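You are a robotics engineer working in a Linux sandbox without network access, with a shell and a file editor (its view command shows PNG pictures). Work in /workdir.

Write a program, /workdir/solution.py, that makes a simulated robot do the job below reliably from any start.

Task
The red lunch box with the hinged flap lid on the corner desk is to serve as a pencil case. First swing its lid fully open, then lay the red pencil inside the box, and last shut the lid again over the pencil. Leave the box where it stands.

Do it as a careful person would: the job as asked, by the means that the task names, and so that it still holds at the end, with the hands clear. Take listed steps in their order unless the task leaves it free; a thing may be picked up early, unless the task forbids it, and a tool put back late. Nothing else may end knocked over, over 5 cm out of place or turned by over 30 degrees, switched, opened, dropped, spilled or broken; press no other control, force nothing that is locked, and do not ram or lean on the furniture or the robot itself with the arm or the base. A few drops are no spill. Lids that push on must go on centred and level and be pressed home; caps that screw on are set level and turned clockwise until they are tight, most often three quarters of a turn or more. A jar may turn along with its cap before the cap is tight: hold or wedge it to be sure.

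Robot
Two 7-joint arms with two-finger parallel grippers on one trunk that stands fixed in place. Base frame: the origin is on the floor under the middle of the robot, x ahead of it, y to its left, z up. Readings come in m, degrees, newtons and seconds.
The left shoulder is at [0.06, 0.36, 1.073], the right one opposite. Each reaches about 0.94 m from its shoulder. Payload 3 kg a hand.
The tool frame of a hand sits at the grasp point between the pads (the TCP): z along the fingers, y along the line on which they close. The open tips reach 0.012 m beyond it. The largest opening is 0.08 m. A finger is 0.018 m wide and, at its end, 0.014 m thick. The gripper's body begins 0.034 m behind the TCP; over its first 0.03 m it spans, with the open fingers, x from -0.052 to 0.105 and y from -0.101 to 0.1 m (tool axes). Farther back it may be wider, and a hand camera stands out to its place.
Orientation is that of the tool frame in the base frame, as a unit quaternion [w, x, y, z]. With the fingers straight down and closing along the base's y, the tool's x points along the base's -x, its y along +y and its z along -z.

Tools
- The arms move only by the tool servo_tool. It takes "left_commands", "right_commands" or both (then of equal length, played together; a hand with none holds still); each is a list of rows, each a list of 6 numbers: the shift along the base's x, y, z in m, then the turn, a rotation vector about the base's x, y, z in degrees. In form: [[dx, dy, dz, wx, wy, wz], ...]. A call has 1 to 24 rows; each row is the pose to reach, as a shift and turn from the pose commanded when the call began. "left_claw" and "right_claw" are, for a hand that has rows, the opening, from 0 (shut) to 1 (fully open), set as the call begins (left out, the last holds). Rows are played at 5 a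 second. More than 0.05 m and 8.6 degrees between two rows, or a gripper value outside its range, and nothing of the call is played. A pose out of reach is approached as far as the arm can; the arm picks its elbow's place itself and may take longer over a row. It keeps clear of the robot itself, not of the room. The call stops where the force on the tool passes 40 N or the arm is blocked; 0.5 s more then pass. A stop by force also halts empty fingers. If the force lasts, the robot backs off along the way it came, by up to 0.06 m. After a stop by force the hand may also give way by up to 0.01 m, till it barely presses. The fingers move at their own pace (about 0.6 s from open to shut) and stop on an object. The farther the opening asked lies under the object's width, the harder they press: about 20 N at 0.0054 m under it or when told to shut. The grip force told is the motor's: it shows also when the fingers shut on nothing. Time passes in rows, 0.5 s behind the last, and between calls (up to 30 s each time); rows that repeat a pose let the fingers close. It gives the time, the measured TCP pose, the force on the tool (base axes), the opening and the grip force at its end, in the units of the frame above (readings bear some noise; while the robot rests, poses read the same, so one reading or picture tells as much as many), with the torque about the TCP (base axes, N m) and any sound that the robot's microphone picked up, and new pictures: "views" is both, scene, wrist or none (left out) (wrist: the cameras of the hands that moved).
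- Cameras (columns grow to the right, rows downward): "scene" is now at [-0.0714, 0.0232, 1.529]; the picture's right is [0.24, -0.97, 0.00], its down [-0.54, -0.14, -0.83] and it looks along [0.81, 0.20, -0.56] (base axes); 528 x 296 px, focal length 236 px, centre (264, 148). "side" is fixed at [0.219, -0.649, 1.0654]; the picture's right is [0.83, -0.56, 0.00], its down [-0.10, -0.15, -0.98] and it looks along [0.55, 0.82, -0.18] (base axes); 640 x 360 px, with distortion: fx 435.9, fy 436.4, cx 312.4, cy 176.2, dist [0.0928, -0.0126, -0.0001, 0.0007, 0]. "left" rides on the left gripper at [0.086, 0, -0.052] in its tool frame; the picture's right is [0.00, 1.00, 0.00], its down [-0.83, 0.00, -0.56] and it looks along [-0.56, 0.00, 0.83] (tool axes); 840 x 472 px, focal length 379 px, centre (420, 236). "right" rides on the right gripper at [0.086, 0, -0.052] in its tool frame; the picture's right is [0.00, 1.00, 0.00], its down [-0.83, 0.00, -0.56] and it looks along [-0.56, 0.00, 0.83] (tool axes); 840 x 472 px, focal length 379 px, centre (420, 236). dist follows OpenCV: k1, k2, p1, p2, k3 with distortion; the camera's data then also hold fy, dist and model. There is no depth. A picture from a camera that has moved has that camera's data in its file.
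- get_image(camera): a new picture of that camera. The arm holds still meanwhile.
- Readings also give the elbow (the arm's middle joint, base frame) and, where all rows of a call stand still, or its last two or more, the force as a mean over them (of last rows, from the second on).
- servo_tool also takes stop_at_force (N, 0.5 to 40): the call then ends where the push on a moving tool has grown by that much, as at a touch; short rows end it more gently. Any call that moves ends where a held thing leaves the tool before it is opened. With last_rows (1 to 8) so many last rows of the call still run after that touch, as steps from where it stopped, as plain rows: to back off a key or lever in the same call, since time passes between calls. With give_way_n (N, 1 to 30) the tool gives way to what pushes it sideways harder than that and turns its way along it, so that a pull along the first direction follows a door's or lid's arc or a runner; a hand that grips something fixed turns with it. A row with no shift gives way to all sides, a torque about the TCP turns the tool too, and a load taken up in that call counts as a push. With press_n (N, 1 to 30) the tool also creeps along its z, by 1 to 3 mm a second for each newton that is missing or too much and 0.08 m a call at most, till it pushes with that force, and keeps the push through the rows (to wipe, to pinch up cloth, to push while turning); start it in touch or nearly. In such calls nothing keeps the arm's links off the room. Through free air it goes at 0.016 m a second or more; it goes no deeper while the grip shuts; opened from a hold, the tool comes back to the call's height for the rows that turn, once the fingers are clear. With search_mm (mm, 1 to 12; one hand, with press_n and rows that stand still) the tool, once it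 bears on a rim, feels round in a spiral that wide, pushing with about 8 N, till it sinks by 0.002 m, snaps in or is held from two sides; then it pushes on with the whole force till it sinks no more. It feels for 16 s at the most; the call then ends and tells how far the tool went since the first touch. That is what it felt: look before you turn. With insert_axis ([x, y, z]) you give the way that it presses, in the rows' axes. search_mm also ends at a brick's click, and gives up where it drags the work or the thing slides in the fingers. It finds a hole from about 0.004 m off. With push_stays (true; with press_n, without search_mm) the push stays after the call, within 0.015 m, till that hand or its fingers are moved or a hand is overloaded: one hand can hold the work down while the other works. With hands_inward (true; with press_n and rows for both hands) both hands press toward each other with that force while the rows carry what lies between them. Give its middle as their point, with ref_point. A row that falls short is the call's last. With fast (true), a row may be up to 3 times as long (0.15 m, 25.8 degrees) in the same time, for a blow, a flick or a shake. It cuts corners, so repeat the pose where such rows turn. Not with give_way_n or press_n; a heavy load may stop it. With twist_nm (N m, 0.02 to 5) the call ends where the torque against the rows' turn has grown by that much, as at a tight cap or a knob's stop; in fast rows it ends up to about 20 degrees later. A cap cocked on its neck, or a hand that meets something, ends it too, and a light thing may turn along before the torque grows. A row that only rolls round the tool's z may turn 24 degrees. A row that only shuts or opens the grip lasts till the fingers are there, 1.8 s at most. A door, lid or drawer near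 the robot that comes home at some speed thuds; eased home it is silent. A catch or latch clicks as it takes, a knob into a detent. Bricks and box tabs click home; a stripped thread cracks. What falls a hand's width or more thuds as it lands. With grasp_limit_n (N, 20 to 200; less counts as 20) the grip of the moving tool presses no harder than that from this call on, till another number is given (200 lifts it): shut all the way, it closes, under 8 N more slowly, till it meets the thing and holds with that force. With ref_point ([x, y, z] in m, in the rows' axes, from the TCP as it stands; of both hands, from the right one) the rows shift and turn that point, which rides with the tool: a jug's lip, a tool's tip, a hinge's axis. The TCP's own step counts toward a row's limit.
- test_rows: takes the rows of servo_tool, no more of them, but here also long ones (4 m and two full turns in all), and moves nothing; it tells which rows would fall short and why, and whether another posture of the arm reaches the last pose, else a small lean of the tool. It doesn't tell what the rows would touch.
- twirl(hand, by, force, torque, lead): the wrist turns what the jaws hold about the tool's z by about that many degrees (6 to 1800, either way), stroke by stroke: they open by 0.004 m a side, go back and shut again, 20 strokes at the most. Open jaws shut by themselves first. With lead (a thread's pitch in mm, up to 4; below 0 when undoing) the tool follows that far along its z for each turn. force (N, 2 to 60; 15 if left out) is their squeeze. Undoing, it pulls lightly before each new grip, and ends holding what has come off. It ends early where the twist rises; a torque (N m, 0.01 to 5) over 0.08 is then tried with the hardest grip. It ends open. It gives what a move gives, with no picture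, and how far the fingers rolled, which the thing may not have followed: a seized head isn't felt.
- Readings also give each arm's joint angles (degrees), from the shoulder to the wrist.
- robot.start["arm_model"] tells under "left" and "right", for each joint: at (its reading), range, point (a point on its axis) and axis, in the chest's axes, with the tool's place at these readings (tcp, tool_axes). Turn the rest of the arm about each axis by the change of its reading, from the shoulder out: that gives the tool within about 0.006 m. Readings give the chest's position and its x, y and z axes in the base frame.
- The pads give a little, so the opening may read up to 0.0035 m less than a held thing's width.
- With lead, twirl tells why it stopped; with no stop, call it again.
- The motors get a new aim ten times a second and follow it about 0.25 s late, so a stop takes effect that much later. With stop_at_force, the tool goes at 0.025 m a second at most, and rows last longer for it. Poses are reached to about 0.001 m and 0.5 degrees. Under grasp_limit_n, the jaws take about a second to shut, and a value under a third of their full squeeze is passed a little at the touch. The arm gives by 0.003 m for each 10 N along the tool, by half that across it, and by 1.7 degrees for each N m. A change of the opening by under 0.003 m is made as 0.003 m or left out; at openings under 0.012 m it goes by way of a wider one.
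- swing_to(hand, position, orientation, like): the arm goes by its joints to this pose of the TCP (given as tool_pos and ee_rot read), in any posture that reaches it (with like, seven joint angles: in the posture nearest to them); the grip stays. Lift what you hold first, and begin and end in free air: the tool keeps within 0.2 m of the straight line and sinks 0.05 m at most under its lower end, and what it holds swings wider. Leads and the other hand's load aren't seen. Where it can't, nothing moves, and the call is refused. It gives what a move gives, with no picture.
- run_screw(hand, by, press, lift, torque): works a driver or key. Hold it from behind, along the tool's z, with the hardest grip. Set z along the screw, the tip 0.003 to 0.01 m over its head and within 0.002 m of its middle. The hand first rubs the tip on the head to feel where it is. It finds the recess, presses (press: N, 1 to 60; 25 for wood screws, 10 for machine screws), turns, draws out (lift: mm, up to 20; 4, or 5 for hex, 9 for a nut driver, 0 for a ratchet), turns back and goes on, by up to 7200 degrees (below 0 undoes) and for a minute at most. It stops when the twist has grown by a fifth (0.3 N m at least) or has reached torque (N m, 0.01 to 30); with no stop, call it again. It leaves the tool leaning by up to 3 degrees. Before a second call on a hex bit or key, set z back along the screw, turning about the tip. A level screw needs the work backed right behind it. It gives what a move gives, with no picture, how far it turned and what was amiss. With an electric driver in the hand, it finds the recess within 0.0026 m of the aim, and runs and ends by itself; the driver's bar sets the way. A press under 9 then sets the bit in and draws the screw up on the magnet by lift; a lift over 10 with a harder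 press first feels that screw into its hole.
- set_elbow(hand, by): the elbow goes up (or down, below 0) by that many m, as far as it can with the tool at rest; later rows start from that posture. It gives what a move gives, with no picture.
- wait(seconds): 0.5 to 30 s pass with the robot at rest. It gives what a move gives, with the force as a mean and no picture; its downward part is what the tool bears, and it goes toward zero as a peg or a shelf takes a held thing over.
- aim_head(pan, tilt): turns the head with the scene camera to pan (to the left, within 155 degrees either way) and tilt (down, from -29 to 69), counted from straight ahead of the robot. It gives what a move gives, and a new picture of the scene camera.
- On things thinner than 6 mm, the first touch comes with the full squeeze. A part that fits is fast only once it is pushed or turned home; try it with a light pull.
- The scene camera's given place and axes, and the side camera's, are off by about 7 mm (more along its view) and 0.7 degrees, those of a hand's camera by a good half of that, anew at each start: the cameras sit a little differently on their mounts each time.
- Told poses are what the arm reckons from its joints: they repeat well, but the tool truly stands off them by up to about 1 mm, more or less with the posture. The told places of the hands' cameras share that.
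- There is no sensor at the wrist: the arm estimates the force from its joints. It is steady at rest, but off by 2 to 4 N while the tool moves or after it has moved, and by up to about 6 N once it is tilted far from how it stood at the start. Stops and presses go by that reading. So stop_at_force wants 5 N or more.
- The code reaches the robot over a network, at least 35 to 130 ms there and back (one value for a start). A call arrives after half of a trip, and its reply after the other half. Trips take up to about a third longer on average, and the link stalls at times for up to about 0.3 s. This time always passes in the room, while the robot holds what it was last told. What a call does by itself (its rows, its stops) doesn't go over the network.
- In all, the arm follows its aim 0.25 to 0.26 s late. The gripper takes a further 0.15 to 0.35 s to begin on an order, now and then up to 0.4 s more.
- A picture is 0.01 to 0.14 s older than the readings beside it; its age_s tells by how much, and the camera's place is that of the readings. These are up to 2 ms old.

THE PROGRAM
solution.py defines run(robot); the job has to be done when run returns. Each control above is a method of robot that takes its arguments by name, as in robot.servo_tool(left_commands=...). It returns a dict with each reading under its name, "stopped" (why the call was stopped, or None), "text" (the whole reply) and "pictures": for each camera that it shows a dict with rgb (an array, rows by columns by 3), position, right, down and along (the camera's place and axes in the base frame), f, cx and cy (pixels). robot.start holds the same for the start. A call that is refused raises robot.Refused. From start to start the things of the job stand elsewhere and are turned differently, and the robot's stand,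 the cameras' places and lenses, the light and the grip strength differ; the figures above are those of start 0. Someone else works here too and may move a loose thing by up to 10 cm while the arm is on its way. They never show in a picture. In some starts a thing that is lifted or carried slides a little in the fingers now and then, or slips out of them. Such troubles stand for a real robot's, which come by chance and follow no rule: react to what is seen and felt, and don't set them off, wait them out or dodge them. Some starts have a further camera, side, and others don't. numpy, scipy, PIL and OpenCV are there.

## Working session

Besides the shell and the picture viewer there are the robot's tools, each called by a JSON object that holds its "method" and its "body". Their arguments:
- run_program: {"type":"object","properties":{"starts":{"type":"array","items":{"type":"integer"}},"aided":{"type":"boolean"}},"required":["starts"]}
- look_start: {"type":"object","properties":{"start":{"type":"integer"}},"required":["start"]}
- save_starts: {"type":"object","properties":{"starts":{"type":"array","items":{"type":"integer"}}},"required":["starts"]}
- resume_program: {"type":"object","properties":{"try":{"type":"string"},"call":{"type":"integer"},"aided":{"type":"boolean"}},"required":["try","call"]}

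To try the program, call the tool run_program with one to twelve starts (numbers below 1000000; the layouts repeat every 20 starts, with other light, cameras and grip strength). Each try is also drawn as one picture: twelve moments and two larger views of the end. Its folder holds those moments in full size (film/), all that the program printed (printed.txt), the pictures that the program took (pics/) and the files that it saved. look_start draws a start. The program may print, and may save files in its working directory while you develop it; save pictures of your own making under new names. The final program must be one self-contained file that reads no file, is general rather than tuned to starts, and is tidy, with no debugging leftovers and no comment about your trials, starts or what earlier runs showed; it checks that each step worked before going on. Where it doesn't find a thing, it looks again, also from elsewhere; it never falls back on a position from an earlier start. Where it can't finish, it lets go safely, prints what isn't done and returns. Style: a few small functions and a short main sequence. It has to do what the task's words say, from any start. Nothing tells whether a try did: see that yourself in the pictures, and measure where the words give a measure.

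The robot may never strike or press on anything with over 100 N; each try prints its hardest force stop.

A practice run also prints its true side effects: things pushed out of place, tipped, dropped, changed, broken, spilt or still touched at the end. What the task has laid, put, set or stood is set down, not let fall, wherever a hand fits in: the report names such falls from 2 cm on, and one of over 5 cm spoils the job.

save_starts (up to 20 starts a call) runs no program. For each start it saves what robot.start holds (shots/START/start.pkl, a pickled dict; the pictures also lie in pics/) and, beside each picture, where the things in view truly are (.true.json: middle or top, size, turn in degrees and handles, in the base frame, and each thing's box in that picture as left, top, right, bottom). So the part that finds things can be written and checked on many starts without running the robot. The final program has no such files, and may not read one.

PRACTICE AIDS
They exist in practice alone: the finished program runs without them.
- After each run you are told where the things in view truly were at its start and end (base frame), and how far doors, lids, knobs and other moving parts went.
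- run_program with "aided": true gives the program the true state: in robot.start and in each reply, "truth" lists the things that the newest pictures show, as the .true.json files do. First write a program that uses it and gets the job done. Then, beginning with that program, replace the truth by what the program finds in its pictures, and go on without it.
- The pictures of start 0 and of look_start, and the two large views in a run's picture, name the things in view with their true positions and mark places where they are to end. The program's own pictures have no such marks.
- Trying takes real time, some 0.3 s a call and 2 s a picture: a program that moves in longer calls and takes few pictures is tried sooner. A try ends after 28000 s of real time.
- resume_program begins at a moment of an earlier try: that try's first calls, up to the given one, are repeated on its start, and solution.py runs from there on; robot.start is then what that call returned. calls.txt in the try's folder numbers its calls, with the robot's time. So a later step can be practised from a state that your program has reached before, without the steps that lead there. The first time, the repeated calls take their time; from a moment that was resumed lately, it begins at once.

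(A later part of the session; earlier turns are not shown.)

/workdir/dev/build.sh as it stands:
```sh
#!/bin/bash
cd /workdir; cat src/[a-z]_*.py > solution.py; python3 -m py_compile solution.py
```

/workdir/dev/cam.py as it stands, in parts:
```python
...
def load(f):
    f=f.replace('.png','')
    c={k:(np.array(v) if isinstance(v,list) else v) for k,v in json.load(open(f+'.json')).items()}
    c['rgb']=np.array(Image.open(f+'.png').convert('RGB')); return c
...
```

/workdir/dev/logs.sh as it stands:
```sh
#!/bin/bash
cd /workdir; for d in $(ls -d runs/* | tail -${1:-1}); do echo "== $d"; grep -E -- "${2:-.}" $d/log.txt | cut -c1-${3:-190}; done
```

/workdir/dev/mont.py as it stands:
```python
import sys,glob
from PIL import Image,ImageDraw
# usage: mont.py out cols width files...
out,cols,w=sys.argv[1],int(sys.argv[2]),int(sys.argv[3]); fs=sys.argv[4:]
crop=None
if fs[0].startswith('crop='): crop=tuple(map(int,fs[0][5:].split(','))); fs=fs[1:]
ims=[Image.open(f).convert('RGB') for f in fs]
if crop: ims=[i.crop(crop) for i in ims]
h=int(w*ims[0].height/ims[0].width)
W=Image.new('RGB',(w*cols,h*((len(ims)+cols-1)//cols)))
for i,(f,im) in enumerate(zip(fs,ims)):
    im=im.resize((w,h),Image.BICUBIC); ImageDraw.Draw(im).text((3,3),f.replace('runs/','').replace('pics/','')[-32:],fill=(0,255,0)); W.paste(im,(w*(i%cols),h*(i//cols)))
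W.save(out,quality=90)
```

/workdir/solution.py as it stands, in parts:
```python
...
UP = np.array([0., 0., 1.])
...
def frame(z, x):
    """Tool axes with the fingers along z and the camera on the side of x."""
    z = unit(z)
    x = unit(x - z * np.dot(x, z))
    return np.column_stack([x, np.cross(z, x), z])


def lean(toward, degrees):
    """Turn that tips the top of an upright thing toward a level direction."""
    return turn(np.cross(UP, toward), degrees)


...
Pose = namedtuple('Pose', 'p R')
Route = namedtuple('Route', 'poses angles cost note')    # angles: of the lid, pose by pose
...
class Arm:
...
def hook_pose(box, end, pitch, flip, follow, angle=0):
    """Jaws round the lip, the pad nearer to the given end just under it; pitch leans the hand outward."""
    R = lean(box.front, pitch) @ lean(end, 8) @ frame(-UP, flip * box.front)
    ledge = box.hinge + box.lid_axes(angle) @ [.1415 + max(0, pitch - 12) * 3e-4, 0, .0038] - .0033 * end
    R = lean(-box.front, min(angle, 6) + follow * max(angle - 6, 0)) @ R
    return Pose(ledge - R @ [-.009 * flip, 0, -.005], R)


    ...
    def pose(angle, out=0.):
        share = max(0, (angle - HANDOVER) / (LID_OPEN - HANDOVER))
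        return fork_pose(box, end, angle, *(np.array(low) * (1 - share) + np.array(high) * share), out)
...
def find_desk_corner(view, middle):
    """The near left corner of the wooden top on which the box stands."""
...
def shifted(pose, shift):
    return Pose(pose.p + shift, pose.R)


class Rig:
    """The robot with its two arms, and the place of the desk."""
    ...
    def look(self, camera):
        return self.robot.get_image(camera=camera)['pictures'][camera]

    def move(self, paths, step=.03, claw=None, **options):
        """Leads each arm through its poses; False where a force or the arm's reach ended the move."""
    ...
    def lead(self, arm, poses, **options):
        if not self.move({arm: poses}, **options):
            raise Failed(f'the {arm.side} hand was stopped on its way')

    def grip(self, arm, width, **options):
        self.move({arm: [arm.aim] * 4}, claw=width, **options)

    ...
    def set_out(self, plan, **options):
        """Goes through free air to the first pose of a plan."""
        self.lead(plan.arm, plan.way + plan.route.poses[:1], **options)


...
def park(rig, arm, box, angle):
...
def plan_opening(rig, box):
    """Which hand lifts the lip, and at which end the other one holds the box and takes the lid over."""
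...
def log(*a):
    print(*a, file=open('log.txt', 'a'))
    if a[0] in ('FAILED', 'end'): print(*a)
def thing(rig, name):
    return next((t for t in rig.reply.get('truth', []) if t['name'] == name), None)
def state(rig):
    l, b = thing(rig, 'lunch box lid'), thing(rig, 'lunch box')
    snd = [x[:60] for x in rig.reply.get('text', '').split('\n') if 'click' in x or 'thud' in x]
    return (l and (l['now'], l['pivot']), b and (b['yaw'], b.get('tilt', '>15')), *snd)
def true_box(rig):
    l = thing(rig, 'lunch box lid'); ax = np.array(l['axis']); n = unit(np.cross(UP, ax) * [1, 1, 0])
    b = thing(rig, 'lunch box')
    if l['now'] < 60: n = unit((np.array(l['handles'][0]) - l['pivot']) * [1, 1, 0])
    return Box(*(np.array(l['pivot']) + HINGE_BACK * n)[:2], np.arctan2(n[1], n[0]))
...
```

```bash
cd /workdir; for s in 10 12 19; do echo == $s; grep -v ^park runs/043_start$s/log.txt | sed 's/; the commanded.*//; s/(the readings.*//' | cut -c1-150; done
```

```text
== 10
plan right [-0.71  0.71  0.  ] 0.007 (0, 1, 1) 0.019 (37, 90, 20)
  0.008 0.000 0 H [-6. 14.  3.] L [  7. -12.   0.] 3.0 0.0572 ((0.0, [0.713, -0.254, 0.776]), (136.0, 1))
  0.014 0.000 0 H [-8. 19.  4.] L [  9. -17.   0.] 3.2 0.0572 ((0.0, [0.712, -0.254, 0.776]), (136.0, 1))
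  0.016 0.004 0 H [-10.  22.   8.] L [ 10. -20.   1.] 2.8 0.0572 ((0.1, [0.712, -0.255, 0.775]), (136.0, 1))
  0.016 0.007 0 H [-10.  23.  11.] L [ 10. -21.   0.] 3.2 0.0572 ((0.1, [0.712, -0.255, 0.774]), (136.0, 0))
  0.015 0.008 1.5 H [-9. 22. 14.] L [ 10. -20.  -3.] 6.4 0.0572 ((0.2, [0.712, -0.255, 0.775]), (136.0, 1))
   !! stopped in row 3 (left hand): the force on the tool passed its limit at 40 N 
  0.015 0.008 3 H [-8. 25.  6.] L [  9. -23.   1.] 2.5 0.0554 ((6.1, [0.714, -0.255, 0.775]), (137.0, 0))
  0.013 0.009 4 H [-5. 22.  6.] L [  7. -20.   1.] 2.6 0.0554 ((7.1, [0.714, -0.255, 0.775]), (137.0, 0))
  0.000 0.002 4 H [-1.  8.  1.] L [ 1. -5.  3.] 0.7 0.0554 ((4.7, [0.713, -0.253, 0.776]), (137.0, 2))
up 0.0554 ((29.1, [0.711, -0.251, 0.777]), (138.0, 1))
fork 0.004 ((0.1, 20, 0, 0.012), (0.105, 15, -18, 0.03))
in ((29.1, [0.711, -0.251, 0.777]), (138.0, 1))
let go ((25.9, [0.71, -0.251, 0.775]), (139.0, 0))
    sw ((24.6, [0.711, -0.25, 0.775]), (139.0, 0))
    sw ((30.3, [0.711, -0.25, 0.775]), (139.0, 0))
    sw ((36.5, [0.711, -0.25, 0.775]), (139.0, 0))
    sw ((43.6, [0.711, -0.25, 0.775]), (139.0, 0))
    sw ((51.4, [0.711, -0.25, 0.775]), (139.0, 0))
    sw ((58.6, [0.711, -0.25, 0.775]), (139.0, 0))
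    sw ((66.3, [0.711, -0.25, 0.775]), (139.0, 0))
    sw ((74.5, [0.711, -0.25, 0.775]), (139.0, 0))
    sw ((105.0, [0.711, -0.25, 0.775]), (139.0, 0))
    sw ((105.0, [0.711, -0.25, 0.775]), (139.0, 0))
shut right 0.024 ((0.1, 35, 0, 0.012), (0.105, 65, 0, 0.03))
    sw ((105.0, [0.711, -0.25, 0.775]), (139.0, 0))
    sw ((105.0, [0.711, -0.25, 0.775]), (139.0, 0))
    sw ((105.0, [0.711, -0.25, 0.775]), (139.0, 0))
    sw ((98.3, [0.71, -0.248, 0.775]), (137.0, 0))
    sw ((89.9, [0.71, -0.248, 0.775]), (137.0, 0))
    sw ((80.7, [0.71, -0.248, 0.775]), (137.0, 0))
    sw ((71.7, [0.71, -0.248, 0.775]), (137.0, 0))
    sw ((34.3, [0.711, -0.248, 0.775]), (139.0, 0))
    sw ((26.0, [0.711, -0.248, 0.775]), (139.0, 0))
    sw ((18.0, [0.711, -0.248, 0.775]), (139.0, 0))
    sw ((8.9, [0.711, -0.248, 0.775]), (139.0, 0))
    sw ((12.7, [0.698, -0.211, 0.775]), (137.0, 0))
end ((2.6, [0.449, -0.292, 0.045]), (143.0, '>15'), 'heard: thud, thud')
== 12
plan right [-0.91  0.42 -0.  ] 0.01 (0, 1, 1) 0.023 (34, 15, 10)
  0.008 0.000 0 H [-6. 10.  2.] L [ 4. -7. -0.] -0.6 0.0589 ((-0.0, [0.586, -0.15, 0.776]), (-26.0, 1))
  0.016 0.000 0 H [-9. 16.  2.] L [  8. -16.  -1.] -0.1 0.0589 ((0.0, [0.587, -0.151, 0.775]), (-26.0, 1))
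  0.021 0.000 0 H [-12.  22.   3.] L [ 11. -21.  -0.] -0.4 0.0589 ((0.0, [0.586, -0.152, 0.775]), (-26.0, 1))
  0.021 0.004 0 H [-12.  23.  10.] L [ 11. -23.  -2.] 1.2 0.0586 ((0.1, [0.586, -0.152, 0.775]), (-26.0, 0))
  0.020 0.006 0 H [-11.  22.  13.] L [ 11. -23.  -3.] 1.9 0.0586 ((0.1, [0.586, -0.152, 0.775]), (-26.0, 0))
  0.020 0.007 1.5 H [-11.  23.  16.] L [ 11. -23. -10.] 9.1 0.0586 ((0.1, [0.586, -0.152, 0.775]), (-26.0, 1))
   !! stopped in row 4 (left hand): the force on the tool passed its limit at 40 N 
  0.020 0.007 3 H [-14.  26.   9.] L [ 14. -26.   0.] -0.7 0.057 ((5.3, [0.587, -0.152, 0.775]), (-27.0, 0))
  0.018 0.007 4 H [-14.  25.  10.] L [ 12. -25.  -0.] -0.4 0.057 ((6.1, [0.587, -0.152, 0.775]), (-27.0, 0))
  0.000 0.002 4 H [-2.  6. -0.] L [ 1. -6. -0.] -0.5 0.057 ((4.4, [0.587, -0.15, 0.776]), (-27.0, 1))
up 0.0555 ((27.6, [0.584, -0.145, 0.779]), (-28.0, 3))
fork 0.022 ((0.1, 0, 0, 0.012), (0.105, 65, 0, 0.03))
in ((27.6, [0.585, -0.145, 0.779]), (-28.0, 3))
let go ((17.4, [0.582, -0.142, 0.775]), (-27.0, 0))
    sw ((24.3, [0.582, -0.143, 0.775]), (-27.0, 0))
    sw ((31.3, [0.582, -0.142, 0.775]), (-27.0, 0))
    sw ((37.9, [0.582, -0.142, 0.775]), (-27.0, 0))
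    sw ((46.1, [0.582, -0.142, 0.775]), (-27.0, 0))
    sw ((53.6, [0.582, -0.142, 0.775]), (-28.0, 0))
    sw ((61.7, [0.582, -0.142, 0.775]), (-28.0, 0))
    sw ((69.9, [0.582, -0.142, 0.775]), (-27.0, 0))
    sw ((94.0, [0.582, -0.142, 0.775]), (-28.0, 0))
    sw ((105.0, [0.583, -0.142, 0.775]), (-28.0, 0))
    sw ((105.0, [0.583, -0.142, 0.775]), (-28.0, 0))
shut right 0.018 ((0.1, 35, 0, 0.012), (0.07, 5, 0, 0.03))
    sw ((105.0, [0.583, -0.142, 0.775]), (-28.0, 0))
    sw ((105.0, [0.583, -0.142, 0.775]), (-28.0, 0))
    sw ((105.0, [0.583, -0.142, 0.775]), (-28.0, 0))
    sw ((102.1, [0.582, -0.143, 0.775]), (-27.0, 0))
    sw ((92.3, [0.582, -0.143, 0.775]), (-27.0, 0))
    sw ((82.9, [0.582, -0.143, 0.775]), (-27.0, 0))
    sw ((73.1, [0.582, -0.143, 0.775]), (-27.0, 0))
    sw ((32.1, [0.582, -0.144, 0.775]), (-28.0, 0))
   !! None ['right hand out of reach, approached as far as the arm can: row 2 (row 2: joint 6 at its end (1 is at the shoulder); short by 0.008 m and 
FAILED the right hand was stopped on its way
end ((28.0, [0.585, -0.143, 0.775]), (-29.0, 0))
== 19
plan right [ 0.03  1.   -0.  ] 0.01 (0, 1, 1) 0.02 (37, 90, 20)
  0.008 0.000 0 H [-3.  9. -1.] L [ 3. -8.  3.] -1.3 0.0582 ((-0.0, [0.772, -0.111, 0.777]), (-94.0, 1))
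  0.016 0.000 0 H [-5. 15. -1.] L [  4. -14.   6.] -3.8 0.0582 ((-0.0, [0.772, -0.111, 0.777]), (-94.0, 1))
  0.022 0.000 0 H [-7. 19. -1.] L [  7. -18.   6.] -3.7 0.0579 ((-0.0, [0.773, -0.111, 0.777]), (-94.0, 1))
  0.024 0.004 0 H [-7. 21.  1.] L [  7. -19.   4.] -1.7 0.0579 ((-0.0, [0.773, -0.111, 0.776]), (-94.0, 1))
  0.025 0.008 0 H [-8. 21.  7.] L [  7. -21.   4.] -1.7 0.0579 ((-0.0, [0.773, -0.112, 0.775]), (-94.0, 0))
  0.025 0.009 1.5 H [-7. 21.  9.] L [  6. -21.  -2.] 4.1 0.0579 ((0.1, [0.773, -0.113, 0.775]), (-94.0, 0))
  0.026 0.009 3 H [-5. 21. 10.] L [  7. -23.  -6.] 7.9 0.0579 ((0.1, [0.772, -0.114, 0.775]), (-94.0, 1))
  0.027 0.010 4 H [-5. 22. 14.] L [  7. -23. -10.] 11.6 0.0579 ((0.1, [0.773, -0.114, 0.775]), (-94.0, 2))
  0.027 0.010 5 H [-5. 22. 15.] L [  6. -22. -10.] 12.2 0.0579 ((0.1, [0.774, -0.113, 0.776]), (-94.0, 2))
  0.027 0.010 6 H [-5. 21. 14.] L [  5. -23. -11.] 13.3 0.0579 ((0.3, [0.773, -0.114, 0.776]), (-95.0, 3))
  0.028 0.010 7 H [-8. 21.  7.] L [  9. -23.  -1.] 2.7 0.057 ((6.4, [0.773, -0.113, 0.775]), (-95.0, 0))
  0.000 0.002 7 H [-1. -1.  0.] L [ 3. -2. -1.] 2.9 0.0567 ((7.0, [0.771, -0.112, 0.777]), (-94.0, 1))
up 0.0552 ((28.0, [0.773, -0.11, 0.779]), (-96.0, 2))
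fork 0.002 ((0.1, 20, 0, 0.012), (0.105, 15, -18, 0.03))
in ((28.0, [0.773, -0.11, 0.779]), (-96.0, 2))
let go ((18.5, [0.774, -0.106, 0.775]), (-94.0, 0))
    sw ((24.8, [0.774, -0.105, 0.775]), (-95.0, 0))
    sw ((31.0, [0.773, -0.105, 0.775]), (-94.0, 0))
    sw ((36.9, [0.774, -0.105, 0.775]), (-95.0, 0))
    sw ((43.9, [0.774, -0.105, 0.775]), (-95.0, 0))
    sw ((51.1, [0.774, -0.105, 0.775]), (-94.0, 0))
    sw ((58.4, [0.774, -0.105, 0.775]), (-95.0, 0))
    sw ((66.0, [0.774, -0.105, 0.775]), (-94.0, 0))
    sw ((73.8, [0.774, -0.105, 0.775]), (-94.0, 0))
    sw ((105.0, [0.773, -0.105, 0.775]), (-95.0, 1))
    sw ((105.0, [0.773, -0.105, 0.775]), (-95.0, 0))
shut left 0.02 ((0.1, 35, 0, 0.012), (0.105, 40, -18, 0.03))
    sw ((105.0, [0.773, -0.105, 0.775]), (-95.0, 0))
    sw ((105.0, [0.773, -0.105, 0.775]), (-95.0, 0))
    sw ((105.0, [0.773, -0.105, 0.775]), (-95.0, 0))
    sw ((105.0, [0.773, -0.105, 0.775]), (-95.0, 0))
    sw ((102.4, [0.767, -0.109, 0.775]), (-93.0, 0))
    sw ((105.0, [0.765, -0.114, 0.775]), (-94.0, 0))
    sw ((105.0, [0.765, -0.114, 0.775]), (-94.0, 0))
    sw ((105.0, [0.765, -0.114, 0.775]), (-94.0, 0))
    sw ((105.0, [0.765, -0.114, 0.775]), (-94.0, 0))
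    sw ((105.0, [0.765, -0.114, 0.775]), (-94.0, 0))
    sw ((105.0, [0.765, -0.114, 0.775]), (-94.0, 0))
    sw ((105.0, [0.765, -0.114, 0.775]), (-94.0, 0))
end ((105.0, [0.765, -0.114, 0.775]), None)
```

```bash
cd /workdir; ls runs/035_start19/pics runs/033_start19/pics runs/037_start5/pics | grep png | tr '\n' ' '; ls pics | head; ls runs/043_start19/film; rm -f dev/m.jpg; python3 dev/mont.py dev/m.jpg 3 620 $(ls runs/035_start19/pics/*.png | tail -6)
```

```text
000_left.png 000_right.png 000_scene.png 000_side.png 034_left.png 039_right.png 040_scene.png 000_left.png 000_right.png 000_scene.png 000_side.png 005_left.png 007_left.png 010_left.png 012_left.png 024_right.png 026_right.png 000_left.png 000_right.png 000_scene.png 000_side.png 042_right.png 00_0s.png
01_15s.png
02_26s.png
03_36s.png
04_42s.png
05_57s.png
06_63s.png
07_74s.png
08_83s.png
09_100s.png
10_106s.png
11_115s.png
```

View /workdir/dev/m.jpg

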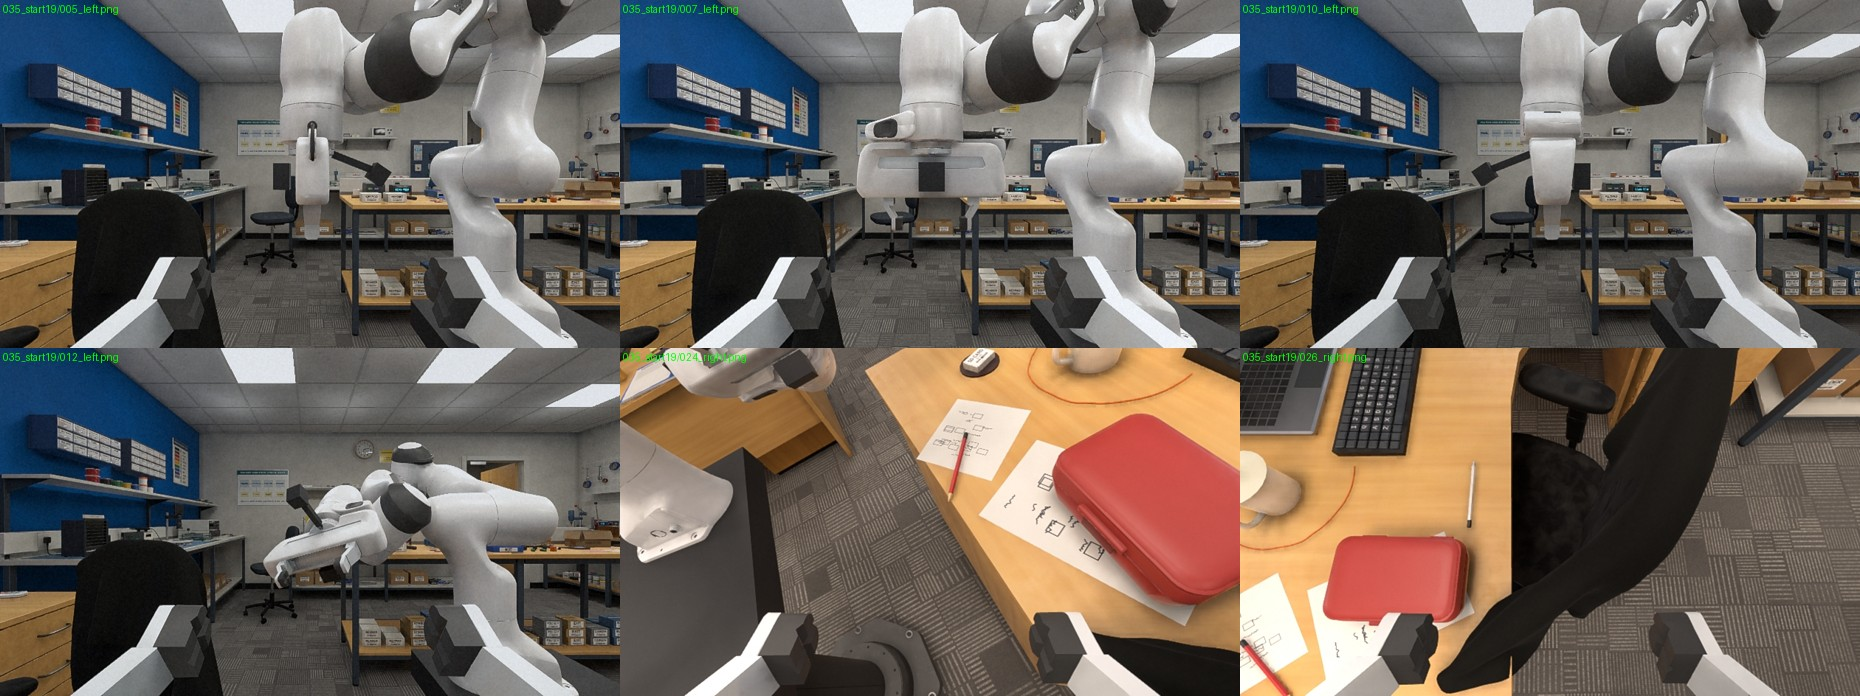

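View /workdir/runs/043_start19/film.png

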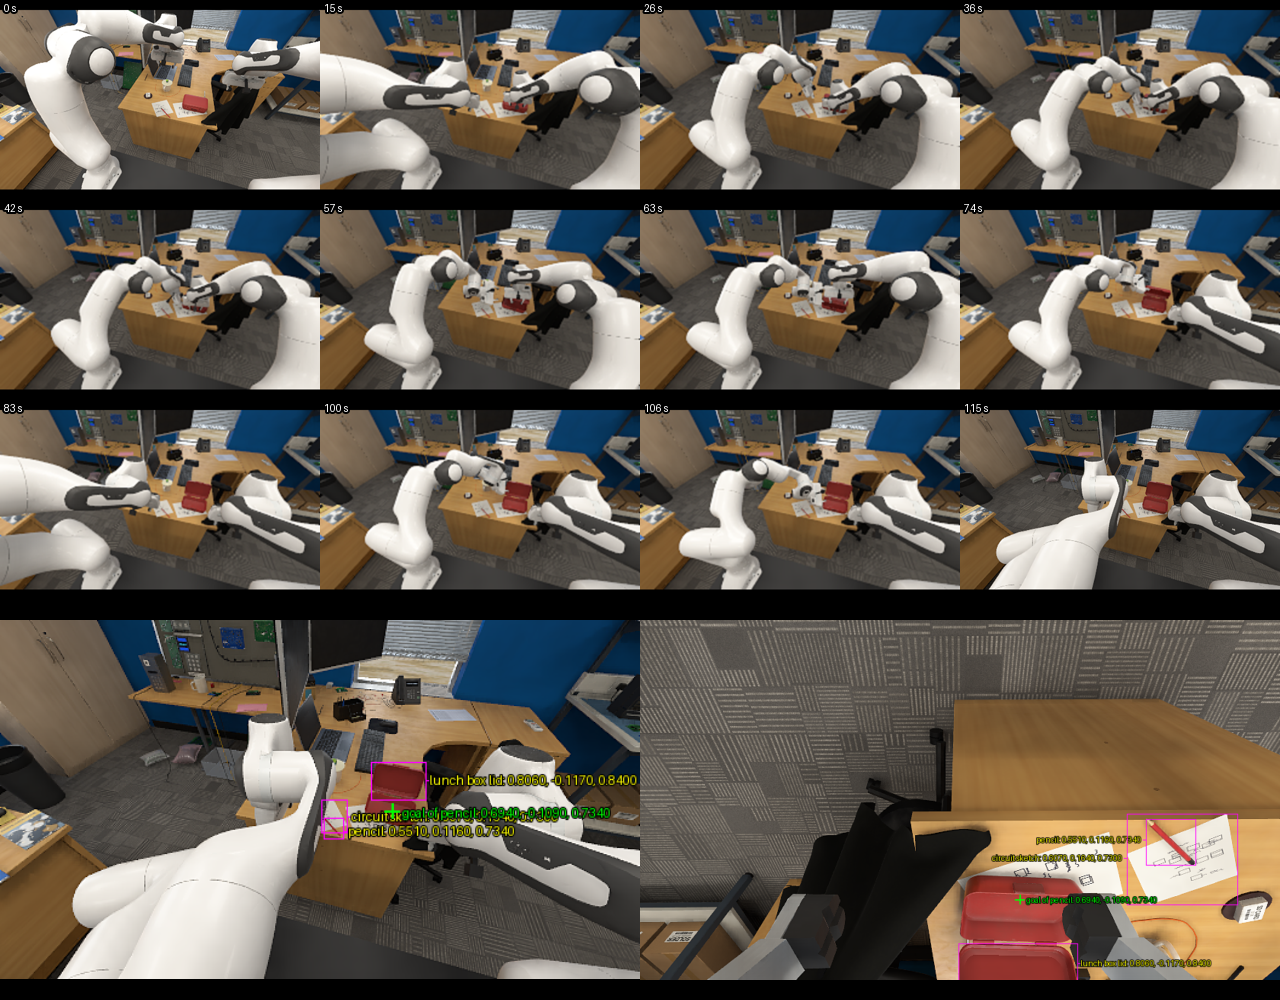

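```bash
cd /workdir; rm -f dev/m.jpg; python3 - <<'E'
from PIL import Image
import sys,glob,json
a=Image.open('runs/035_start19/pics/024_right.png').crop((570,150,770,330)).resize((800,720),Image.LANCZOS)
fs=[]
for s in range(20):
    for f in glob.glob(f'shots/{s}/pics/*side.png'): fs.append((s,f))
print([s for s,_ in fs])
out=Image.new('RGB',(1600,720)); out.paste(a,(0,0))
k=0
for s,f in fs:
    if s not in (0,2,12,13,4,19,1,11): continue
    T=json.load(open(f.replace('.png','.true.json')))
    T=T if isinstance(T,list) else T.get('things',T)
    for t in T:
        if t['name']=='lunch box lid' and k<2:
            b=t.get('box') or t.get('box_px'); print(s,b)
            cx,cy=(b[0]+b[2])/2,(b[1]+b[3])/2+8
            out.paste(Image.open(f).crop((int(cx-80),int(cy-36),int(cx+80),int(cy+36))).resize((800,360),Image.LANCZOS),(800,360*k)); k+=1
out.save('dev/m.jpg',quality=92)
E
for n in 1 2 3 4 5 6 7 8 9 10 11 12 13 14 15 16 17 18 19 20 21 22 23 24 25; do echo "e$n: $(grep -o '# .*' dev/e$n.py | head -2 | tr '\n' ' ' | cut -c1-160)"; done
```

```text
[0, 1, 2, 3, 4, 5, 6, 7, 8, 9, 10, 11, 12, 13, 14, 15, 16, 17, 18, 19]
0 [337, 228, 471, 291]
1 [339, 241, 479, 297]
e1: 
e2: 
e3: # left: tip against the end wall of the base 
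e4: # corner pinch of the base, front left 
e5: 
e6: 
e7: # right: open jaws as a stop at the right end 
e8: 
e9: 
e10: 
e11: 
e12: 
e13: 
e14: 
e15: 
e16: 
e17: 
e18: 
e19: 
e20: 
e21: 
e22: 
e23: 
e24: 
e25: 
```

View /workdir/dev/m.jpg

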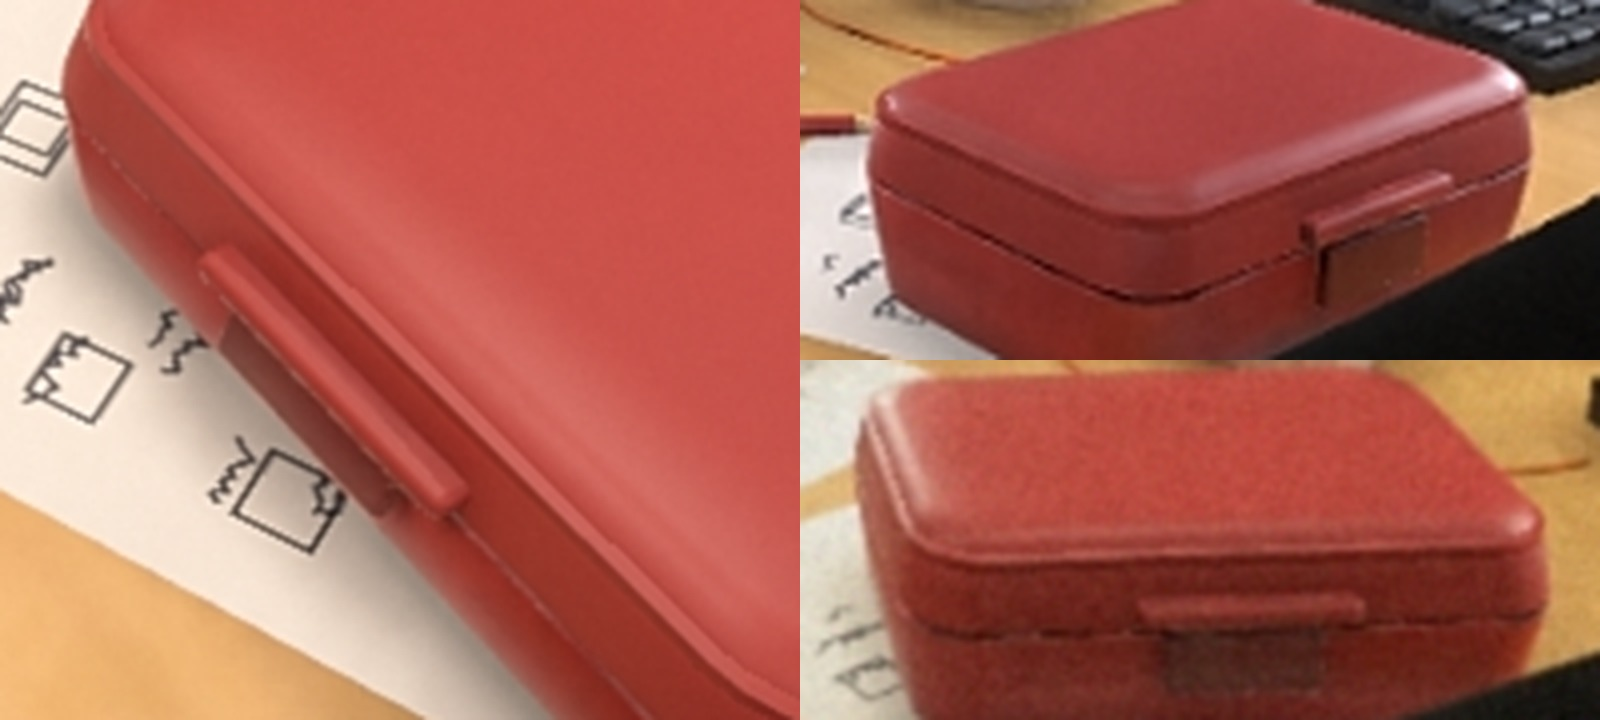

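```bash
cd /workdir; cat dev/e4.py | cut -c1-220; ls -d runs/0[0-2]* | tr '\n' ' '; grep -l -i flap dev/e*.py
```

```text
def run(robot):
    L, A = Arm(robot, 'left'), Arm(robot, 'right')
    lid = thing(robot.start, 'lunch box lid')
    piv = np.array(lid['pivot']); h = np.array(lid['handles'][0]); n = unit((h - piv) * [1, 1, 0]); a = np.cross(UP, n)
    ax = np.cross(n, UP); X = np.array([1., 0, 0]); Y = np.array([0, 1., 0])
    L.go(L.p * [1, 1, 0] + [-.1, 0, .95], claw=0)
    for name, R, claw in (('flat', frame(-UP, -X), 0), ('pitch30', turn(Y, -30) @ frame(-UP, -X), 0), ('roll15', turn(X, 15) @ frame(-UP, -X), 0)):
        p = np.array([.55, .30, .77])
        L.go(p + UP * .03, R, claw=claw); L.go(p - UP * .015, step=.01); L.say(name + ' free')
        L.go(p - UP * .04, step=.002, stop_at_force=12); L.say('touch'); c = L.p.copy(); b = L.cp.copy()
        for d in (.003, .006, .012, .018):
            L.go(b + Y * d, step=.002); L.say(' slide %s' % d)
        L.go(b - Y * .01, step=.01); L.say(' back')
        L.go(p + UP * .03)
    # corner pinch of the base, front left
    d = unit(n - a); corner = piv + n * .14 - a * .105; corner[2] = .73 + .03
    tilt = np.radians(65); R = frame(-d * np.sin(tilt) - UP * np.cos(tilt), UP)
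    q = corner - d * .022
    L.go(L.p + UP * .1, claw=1)
    L.swing(q + d * .08 + UP * .1, R); L.say('swung')
    L.go(q + d * .05, step=.02); L.say('near')
    L.go(q, step=.005, views='wrist'); L.say('at')
    L.path([(q, R)] * 8, claw=0, grasp_limit_n=40, views='wrist'); L.say('grip'); print(L.r['left_finger_force'])
    L.go(q + UP * .005, step=.005, views='wrist'); L.say('lift')
    print('.' * 1200)
runs/002_start19 runs/003_start19 runs/004_start19 runs/005_start19 runs/006_start19 runs/007_start19 runs/008_start19 runs/009_start19 runs/010_start19 runs/011_start19 runs/012_start19 runs/013_start19 runs/014_start19 runs/015_start19 runs/016_start19 runs/017_start19 runs/018_start19 runs/019_start19 runs/020_start19 runs/021_start19 runs/022_start19 runs/023_start19 runs/024_start19 runs/025_start19 runs/026_start19 runs/027_start19 runs/028_start19 runs/029_start19 
```

```bash
cd /workdir; cat > dev/e34.py <<'E'
def run(robot):
    rig = Rig(robot); box = true_box(rig)
    rig.corner = find_desk_corner(robot.start['pictures']['scene'], box.middle)
    for arm in rig.arms: park(rig, arm, box, 0)
    score, end, hook, brace = plan_opening(rig, box)
    lifter, holder = hook.arm, brace.arm
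    log(hook.route.note, brace.route.note)
    rig.set_out(hook, claw=.08)
    rig.lead(lifter, hook.route.poses[1:2], step=.02); rig.lead(lifter, hook.route.poses[2:3], step=.004)
    rig.grip(lifter, .05, grasp_limit_n=200)
    rig.set_out(brace, claw=0)
    inward = .33 * box.front - end; B = np.array([box.front, end, UP])
    top = shifted(brace.route.poses[2], .005 * UP)
    corner = min((np.array([x, y, .012]) for x in (-.009, .009) for y in (-.014, .014)), key=lambda v: end @ top.R @ v)
    rig.move({holder: [shifted(top, .02 * end + .006 * UP)]}); rig.move({holder: [shifted(top, .003 * end + .006 * UP)]}, step=.005)
    rest = holder.force.copy(); l0 = lifter.pose.p.copy(); level = lifter.force[2]
    def strain(push, z, angle=0):
        rig.move({lifter: [shifted(hook_pose(box, end, *hook.route.note, angle), -.4 * push * inward)], holder: [shifted(top, .6 * push * inward - .004 * end + z * UP)]}, step=.002)
        f = B @ (holder.force - rest); c = B @ (holder.pose.p + holder.pose.R @ corner - box.hinge - (lifter.pose.p - l0) * [1, 1, 0]) * 1000
        return f, f'{f[0]:.0f},{f[1]:.0f},{f[2]:.0f}@{c[1]:.1f},{c[2]:.1f}'
    out = []
    for z in np.arange(.006, -.0125, -.00125):
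        out.append(strain(.007, z)[1])
    log('slide', *out)
    for z0 in (.001, 0, -.001, -.002, -.003):
        strain(-.008, -.004); strain(-.008, z0); out = []; push = .008
        f, s = strain(push, z0)
        for k in range(2):
            push += np.clip((18 - f[1]) / 1200, -.003, .006); f, s = strain(push, z0)
        out.append(s)
        for sink, angle in ((.004, 0), (.007, 1.5), (.009, 3), (.011, 4.5), (.012, 6)):
            f, s = strain(push, z0 - sink, angle); push += np.clip((18 - f[1]) / 1500, -.002, .002)
            out.append(s + f' L{level - lifter.force[2]:.0f} ')
            if thing(rig, 'lunch box lid')['now'] > 2: break
        log(z0, *out, lifter.width, state(rig))
        if thing(rig, 'lunch box lid')['now'] > 2 or lifter.width < .052: break
        strain(.004, z0 - .004)
    rig.grip(lifter, .08)
E
bash dev/build.sh; cat dev/e34.py >> solution.py
```

```text
(no output)
```

{"method": "run_program", "body": {"starts": [6,11,15], "aided": true}}

```text
start 6: the program ran to its end; ended at 100 s after 68 calls; force stops 0; side effects: none; picture: runs/044_start6/film.png
truly, at the start (base frame, m): lunch box lid middle [0.635, -0.111, 0.797], turned to -0.0 degrees (shut 0.0, open 105.0); pencil middle [0.602, 0.185, 0.734], turned 76.0 degrees; circuit sketch middle [0.607, 0.114, 0.73], its own corners [[0.499, 0.132, 0.73], [0.581, 0.008, 0.73], [0.714, 0.096, 0.73], [0.633, 0.22, 0.73]], 100% lying open; mug cover middle [0.865, 0.129, 0.834], turned 0.0 degrees; memory card box middle [0.719, 0.281, 0.741], turned 20.0 degrees; coaster middle [0.719, 0.281, 0.732], turned 0.0 degrees; mug middle [0.847, 0.132, 0.773], turned 170.0 degrees; test wire middle [0.834, 0.134, 0.731]; lunch box middle [0.638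, -0.112, 0.752], turned -104.0 degrees; timing sketch middle [0.662, -0.118, 0.73], its own corners [[0.641, -0.271, 0.73], [0.791, -0.202, 0.73], [0.682, 0.034, 0.73], [0.533, -0.035, 0.731]], 100% lying open
truly, at the end (base frame, m): lunch box lid middle [0.649, -0.113, 0.797], turned to -0.0 degrees (shut 0.0, open 105.0); pencil middle [0.602, 0.185, 0.734], turned 76.0 degrees; lunch box middle [0.652, -0.113, 0.752], turned -92.0 degrees; timing sketch middle [0.665, -0.12, 0.73], its own corners [[0.655, -0.274, 0.73], [0.799, -0.194, 0.73], [0.674, 0.033, 0.73], [0.53, -0.046, 0.731]], 100% lying open; circuit sketch middle [0.607, 0.114, 0.73], its own corners [[0.499, 0.132, 0.73], [0.581, 0.008, 0.73], [0.714, 0.096, 0.73], [0.633, 0.22, 0.73]], 100% lying open; pen middle [0.871, -0.25, 0.734], turned 0.0 degrees; test wire middle [0.834, 0.134, 0.731]; mug middle [0.847, 0.132, 0.773], turned 170.0 degrees; fleece wrap middle [0.77, -0.512, 0.79], its own corners [[1.067, -0.591, 0.765], [0.585, -0.237, 0.658], [0.691, -0.498, 0.42], [0.968, -0.633, 0.594]], 17% lying open; mug cover middle [0.865, 0.129, 0.834], turned 0.0 degrees; memory card box middle [0.719, 0.281, 0.741], turned 20.0 degrees; coaster middle [0.719, 0.281, 0.732], turned 0.0 degrees
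truly, parts that move: lunch box lid turns from 0 (shut) to 105 (open) degrees: -0 at the start, -0 to 0.1 on the way, -0 at the end

start 11: the program ran to its end; ended at 80 s after 48 calls; force stops 0; side effects: lunch box was pushed out of place; lunch box lid is still touched; picture: runs/044_start11/film.png
truly, at the start (base frame, m): lunch box lid middle [0.677, -0.123, 0.797], turned to -0.0 degrees (shut 0.0, open 105.0); pencil middle [0.76, 0.134, 0.734], turned 123.0 degrees; circuit sketch middle [0.657, 0.114, 0.73], its own corners [[0.549, 0.132, 0.73], [0.631, 0.008, 0.73], [0.764, 0.096, 0.73], [0.683, 0.22, 0.73]], 100% lying open; fleece wrap middle [0.82, -0.511, 0.79], its own corners [[1.117, -0.591, 0.765], [0.635, -0.237, 0.658], [0.739, -0.497, 0.42], [1.018, -0.633, 0.594]], 17% lying open; memory card box middle [0.769, 0.281, 0.741], turned 20.0 degrees; lunch box middle [0.677, -0.12, 0.752], turned 6.0 degrees; coaster middle [0.769, 0.281, 0.732], turned 0.0 degrees
truly, at the end (base frame, m): lunch box lid middle [0.687, -0.112, 0.811], turned to 0.0 degrees (shut 0.0, open 105.0); pencil middle [0.76, 0.134, 0.734], turned 123.0 degrees; lunch box middle [0.691, -0.114, 0.765], turned 4.0 degrees; timing sketch middle [0.714, -0.117, 0.73], its own corners [[0.689, -0.269, 0.73], [0.841, -0.204, 0.73], [0.738, 0.035, 0.73], [0.586, -0.031, 0.731]], 100% lying open; pen middle [0.921, -0.25, 0.734], turned 0.0 degrees; circuit sketch middle [0.657, 0.114, 0.73], its own corners [[0.549, 0.132, 0.73], [0.631, 0.008, 0.73], [0.764, 0.096, 0.73], [0.683, 0.22, 0.73]], 100% lying open; fleece wrap middle [0.82, -0.511, 0.79], its own corners [[1.117, -0.591, 0.765], [0.635, -0.237, 0.658], [0.739, -0.497, 0.42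], [1.018, -0.633, 0.594]], 17% lying open; test wire middle [0.884, 0.134, 0.731]; mug middle [0.897, 0.132, 0.773], turned 170.0 degrees; mug cover middle [0.915, 0.129, 0.834], turned 0.0 degrees; office chair seat middle [0.965, -0.426, 0.556], turned to -0.0 degrees (shut 0.0, open 360.0)
truly, parts that move: lunch box lid turns from 0 (shut) to 105 (open) degrees: -0 at the start, -0 to 0.1 on the way, 0 at the end; office chair seat turns from 0 (shut) to 360 (open) degrees: -0 at the start, -0 to -0 on the way, -0 at the end

start 15: the program ran to its end; ended at 122 s after 81 calls; force stops 0; side effects: none; picture: runs/044_start15/film.png
truly, at the start (base frame, m): lunch box lid middle [0.709, -0.141, 0.797], turned to -0.0 degrees (shut 0.0, open 105.0); pencil middle [0.654, 0.193, 0.734], turned -94.0 degrees; circuit sketch middle [0.657, 0.114, 0.73], its own corners [[0.549, 0.132, 0.73], [0.631, 0.008, 0.73], [0.764, 0.096, 0.73], [0.683, 0.22, 0.73]], 100% lying open
truly, at the end (base frame, m): lunch box lid middle [0.708, -0.147, 0.797], turned to -0.0 degrees (shut 0.0, open 105.0); pencil middle [0.654, 0.193, 0.734], turned -94.0 degrees; timing sketch middle [0.711, -0.119, 0.73], its own corners [[0.693, -0.272, 0.73], [0.841, -0.2, 0.73], [0.729, 0.034, 0.73], [0.58, -0.037, 0.731]], 100% lying open; lunch box middle [0.705, -0.148, 0.752], turned 112.0 degrees; circuit sketch middle [0.657, 0.114, 0.73], its own corners [[0.549, 0.132, 0.73], [0.631, 0.008, 0.73], [0.764, 0.096, 0.73], [0.683, 0.22, 0.73]], 100% lying open; pen middle [0.921, -0.25, 0.734], turned 0.0 degrees; test wire middle [0.884, 0.134, 0.731]; mug middle [0.897, 0.132, 0.773], turned 170.0 degrees; mug cover middle [0.915, 0.129, 0.834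], turned 0.0 degrees; memory card box middle [0.769, 0.281, 0.741], turned 20.0 degrees; coaster middle [0.769, 0.281, 0.732], turned 0.0 degrees; fleece wrap middle [0.82, -0.511, 0.79], its own corners [[1.117, -0.591, 0.765], [0.635, -0.237, 0.658], [0.739, -0.497, 0.42], [1.018, -0.633, 0.594]], 17% lying open; office chair seat middle [0.965, -0.426, 0.556], turned to -0.0 degrees (shut 0.0, open 360.0)
truly, parts that move: lunch box lid turns from 0 (shut) to 105 (open) degrees: -0 at the start, -0 to 0.1 on the way, -0 at the end; office chair seat turns from 0 (shut) to 360 (open) degrees: -0 at the start, -0 to -0 on the way, -0 at the end
```

```bash
cd /workdir; bash dev/logs.sh 3 '^[^p]' 520 | sed 's/; the commanded.*//; s/(the readings.*//'
```

```text
== runs/044_start11
(0, 1, 1) (34, 15, 20)
   !! None ['left hand out of reach, approached as far as the arm can: row 1 (row 1: the arm would meet the other arm; short by 0.004 m and 0.0 degrees)']
   !! None ['left hand out of reach, approached as far as the arm can: row 1 (row 1: the arm would meet the other arm; short by 0.005 m and 0.0 degrees)']
slide -1,9,4@102.0,7.6 -1,9,6@101.9,7.2 -1,10,6@101.8,6.9 -2,11,8@101.7,6.6 -2,11,9@101.7,6.3 -2,11,12@101.7,6.0 -0,10,13@101.8,6.0 -1,11,15@101.6,5.7 -1,11,15@102.2,4.3 -2,12,17@102.0,4.1 -3,12,19@102.0,4.0 -3,13,20@102.3,3.3 -4,13,21@102.2,2.6 -2,12,21@102.8,1.8 -3,14,22@102.4,1.4
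0.001 -6,18,3@102.7,1.2 -6,18,8@102.7,0.0 L-1  -4,19,10@102.2,-1.0 L8  -4,16,10@101.5,-2.0 L9  -3,17,10@100.4,-4.3 L8  -3,17,11@99.9,-4.5 L9  0.059 ((0.1, [0.672, -0.047, 0.78]), (4.0, 7))
   !! stopped in row 4 (right hand): the held thing left the tool
0 -6,18,1@101.7,0.5 -7,19,6@101.8,-1.1 L4  -8,20,10@101.6,-1.3 L10  -6,18,12@101.8,-2.0 L11  1,2,1@97.8,-8.7 L2  -1,11,5@94.2,-10.4 L2  0.0519 ((0.0, [0.679, -0.045, 0.782]), (2.0, 8))
== runs/044_start15
(0, 1, 1) (36, 30, 10)
slide -5,8,2@103.9,5.7 -4,8,2@103.8,4.5 -5,8,5@103.7,4.0 -5,9,6@103.6,3.4 -4,8,4@103.8,2.9 -4,9,7@103.9,2.2 -5,9,9@103.7,2.1 -6,10,10@103.6,2.1 -7,10,12@103.3,1.9 -6,9,13@103.7,1.3 -5,9,14@103.6,1.1 -6,10,18@103.5,0.9 -6,10,18@103.5,0.9 -7,10,19@103.5,0.7 -4,10,9@105.8,-7.4
0.001 -8,16,3@103.6,-0.6 -10,17,7@103.5,-3.0 L0  -10,18,10@103.6,-3.6 L4  -10,19,13@103.7,-3.2 L9  -7,17,12@104.0,-5.7 L9  -8,19,15@103.4,-4.2 L11  0.0555 ((0.1, [0.636, -0.171, 0.774]), (111.0, 6))
0 -7,17,2@103.5,-1.3 -8,18,5@103.5,-3.4 L4  -8,18,10@103.6,-4.0 L7  -8,19,11@103.3,-4.3 L9  -5,18,11@103.2,-6.4 L6  -6,18,13@103.1,-6.0 L10  0.0555 ((0.1, [0.637, -0.171, 0.774]), (111.0, 6))
-0.001 -8,17,2@104.0,-2.4 -9,17,4@104.0,-4.2 L5  -8,18,8@104.2,-4.0 L7  -8,16,11@104.1,-5.3 L8  -7,16,11@103.1,-7.1 L7  -8,19,14@102.6,-6.7 L9  0.0555 ((0.1, [0.637, -0.17, 0.775]), (111.0, 6))
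-0.002 -8,18,1@103.5,-3.3 -10,19,4@103.4,-4.7 L4  -10,19,11@103.4,-4.1 L8  -6,17,11@103.4,-6.1 L8  -5,17,12@102.6,-7.3 L9  -5,18,13@102.5,-7.6 L8  0.0555 ((0.1, [0.637, -0.169, 0.775]), (110.0, 6))
-0.003 -8,18,2@103.5,-4.1 -8,18,7@103.4,-5.1 L4  -8,20,12@103.8,-5.6 L7  -7,18,12@103.2,-6.6 L7  -6,17,11@102.6,-8.6 L7  -6,18,13@102.4,-8.6 L8  0.0555 ((0.1, [0.637, -0.169, 0.776]), (110.0, 6))
== runs/044_start6
(0, 1, 1) (37, 90, 20)
slide -2,8,1@104.9,6.2 -2,7,1@105.1,5.9 -4,8,2@104.9,4.7 -3,7,3@105.2,4.1 -3,7,5@104.8,3.3 -3,6,7@105.2,2.4 -2,6,8@105.2,2.2 -1,6,12@105.2,1.8 -0,5,14@105.2,1.8 -2,6,16@105.3,1.2 -2,6,15@105.6,-0.2 -1,7,15@105.6,-1.1 -1,7,16@105.6,-1.9 1,7,20@105.6,-2.1 -1,6,8@105.4,-7.9
0.001 -9,17,-1@105.9,0.8 -9,16,1@105.6,-2.1 L-6  -8,17,4@105.4,-3.2 L1  -8,16,8@105.4,-4.0 L5  -6,17,13@105.1,-4.2 L9  -6,17,15@104.6,-4.3 L11  0.0554 ((0.1, [0.712, -0.122, 0.774]), (-100.0, 4))
0 -10,17,-1@105.5,-0.1 -9,17,2@105.5,-2.4 L0  -8,16,6@105.4,-4.0 L4  -6,17,11@104.9,-3.9 L10  -5,16,14@105.0,-4.6 L11  -6,17,14@103.9,-5.1 L11  0.0554 ((0.1, [0.713, -0.122, 0.775]), (-100.0, 4))
-0.001 -10,16,-2@105.4,-0.9 -8,17,-0@104.8,-3.4 L1  -8,18,7@105.4,-4.4 L4  -4,18,13@105.2,-4.1 L8  -4,16,14@104.8,-5.8 L10  -5,14,12@103.5,-7.6 L10  0.0554 ((0.1, [0.713, -0.121, 0.775]), (-100.0, 5))
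   !! stopped in row 2 (left hand): the held thing left the tool
-0.002 -2,1,2@85.7,-2.1 -2,2,4@84.7,-5.8 L1  -1,1,2@83.2,-9.3 L1  -1,1,3@81.8,-10.4 L2  0,4,4@80.9,-12.1 L3  -1,4,4@79.9,-13.2 L3  0.0504 ((-0.0, [0.722, -0.115, 0.775]), (-91.0, 0))
```

```bash
cd /workdir; cat > dev/e35.py <<'E'
def run(robot):
    rig = Rig(robot); box = true_box(rig)
    rig.corner = find_desk_corner(robot.start['pictures']['scene'], box.middle)
    for arm in rig.arms: park(rig, arm, box, 0)
    def pose(box, u, z, pitch=40):
        R = lean(box.front, pitch) @ frame(-UP, box.front)
        return Pose(box.hinge + u * box.front + z * UP - R @ [-.009, 0, .012], R)
    routes = [Route([shifted(pose(box, .17, -.01), .08 * UP), pose(box, .16, -.01), pose(box, .14, -.01)], (0, 0, 0), 0, None)]
    plan = max((rig.plan(arm, routes, box) for arm in rig.arms), key=lambda p: p.score); arm = plan.arm
    log('plan', plan.score, arm.side)
    rig.set_out(plan, claw=.08); rig.lead(arm, plan.route.poses[1:2])
    for z, us in ((-.012, (.137, .139, .141, .143)), (-.02, (.136, .140)), (-.028, (.135,))):
        for u in us:
            box = true_box(rig)
            rig.move({arm: [pose(box, u, z)]}, step=.005, claw=.07)
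            a = state(rig); rig.grip(arm, .04, grasp_limit_n=200); w = arm.width
            log(z, u, w, np.round(arm.force), a, state(rig))
            if z == -.012 and u == .137: rig.look(arm.side)
            rig.grip(arm, .07)
    rig.move({arm: [pose(box, .2, .03)]}); rig.look(arm.side)
    rig.move({arm: [pose(box, .2, .0, 55)]}); rig.look(arm.side)
E
bash dev/build.sh; cat dev/e35.py >> solution.py
```

```text
(no output)
```

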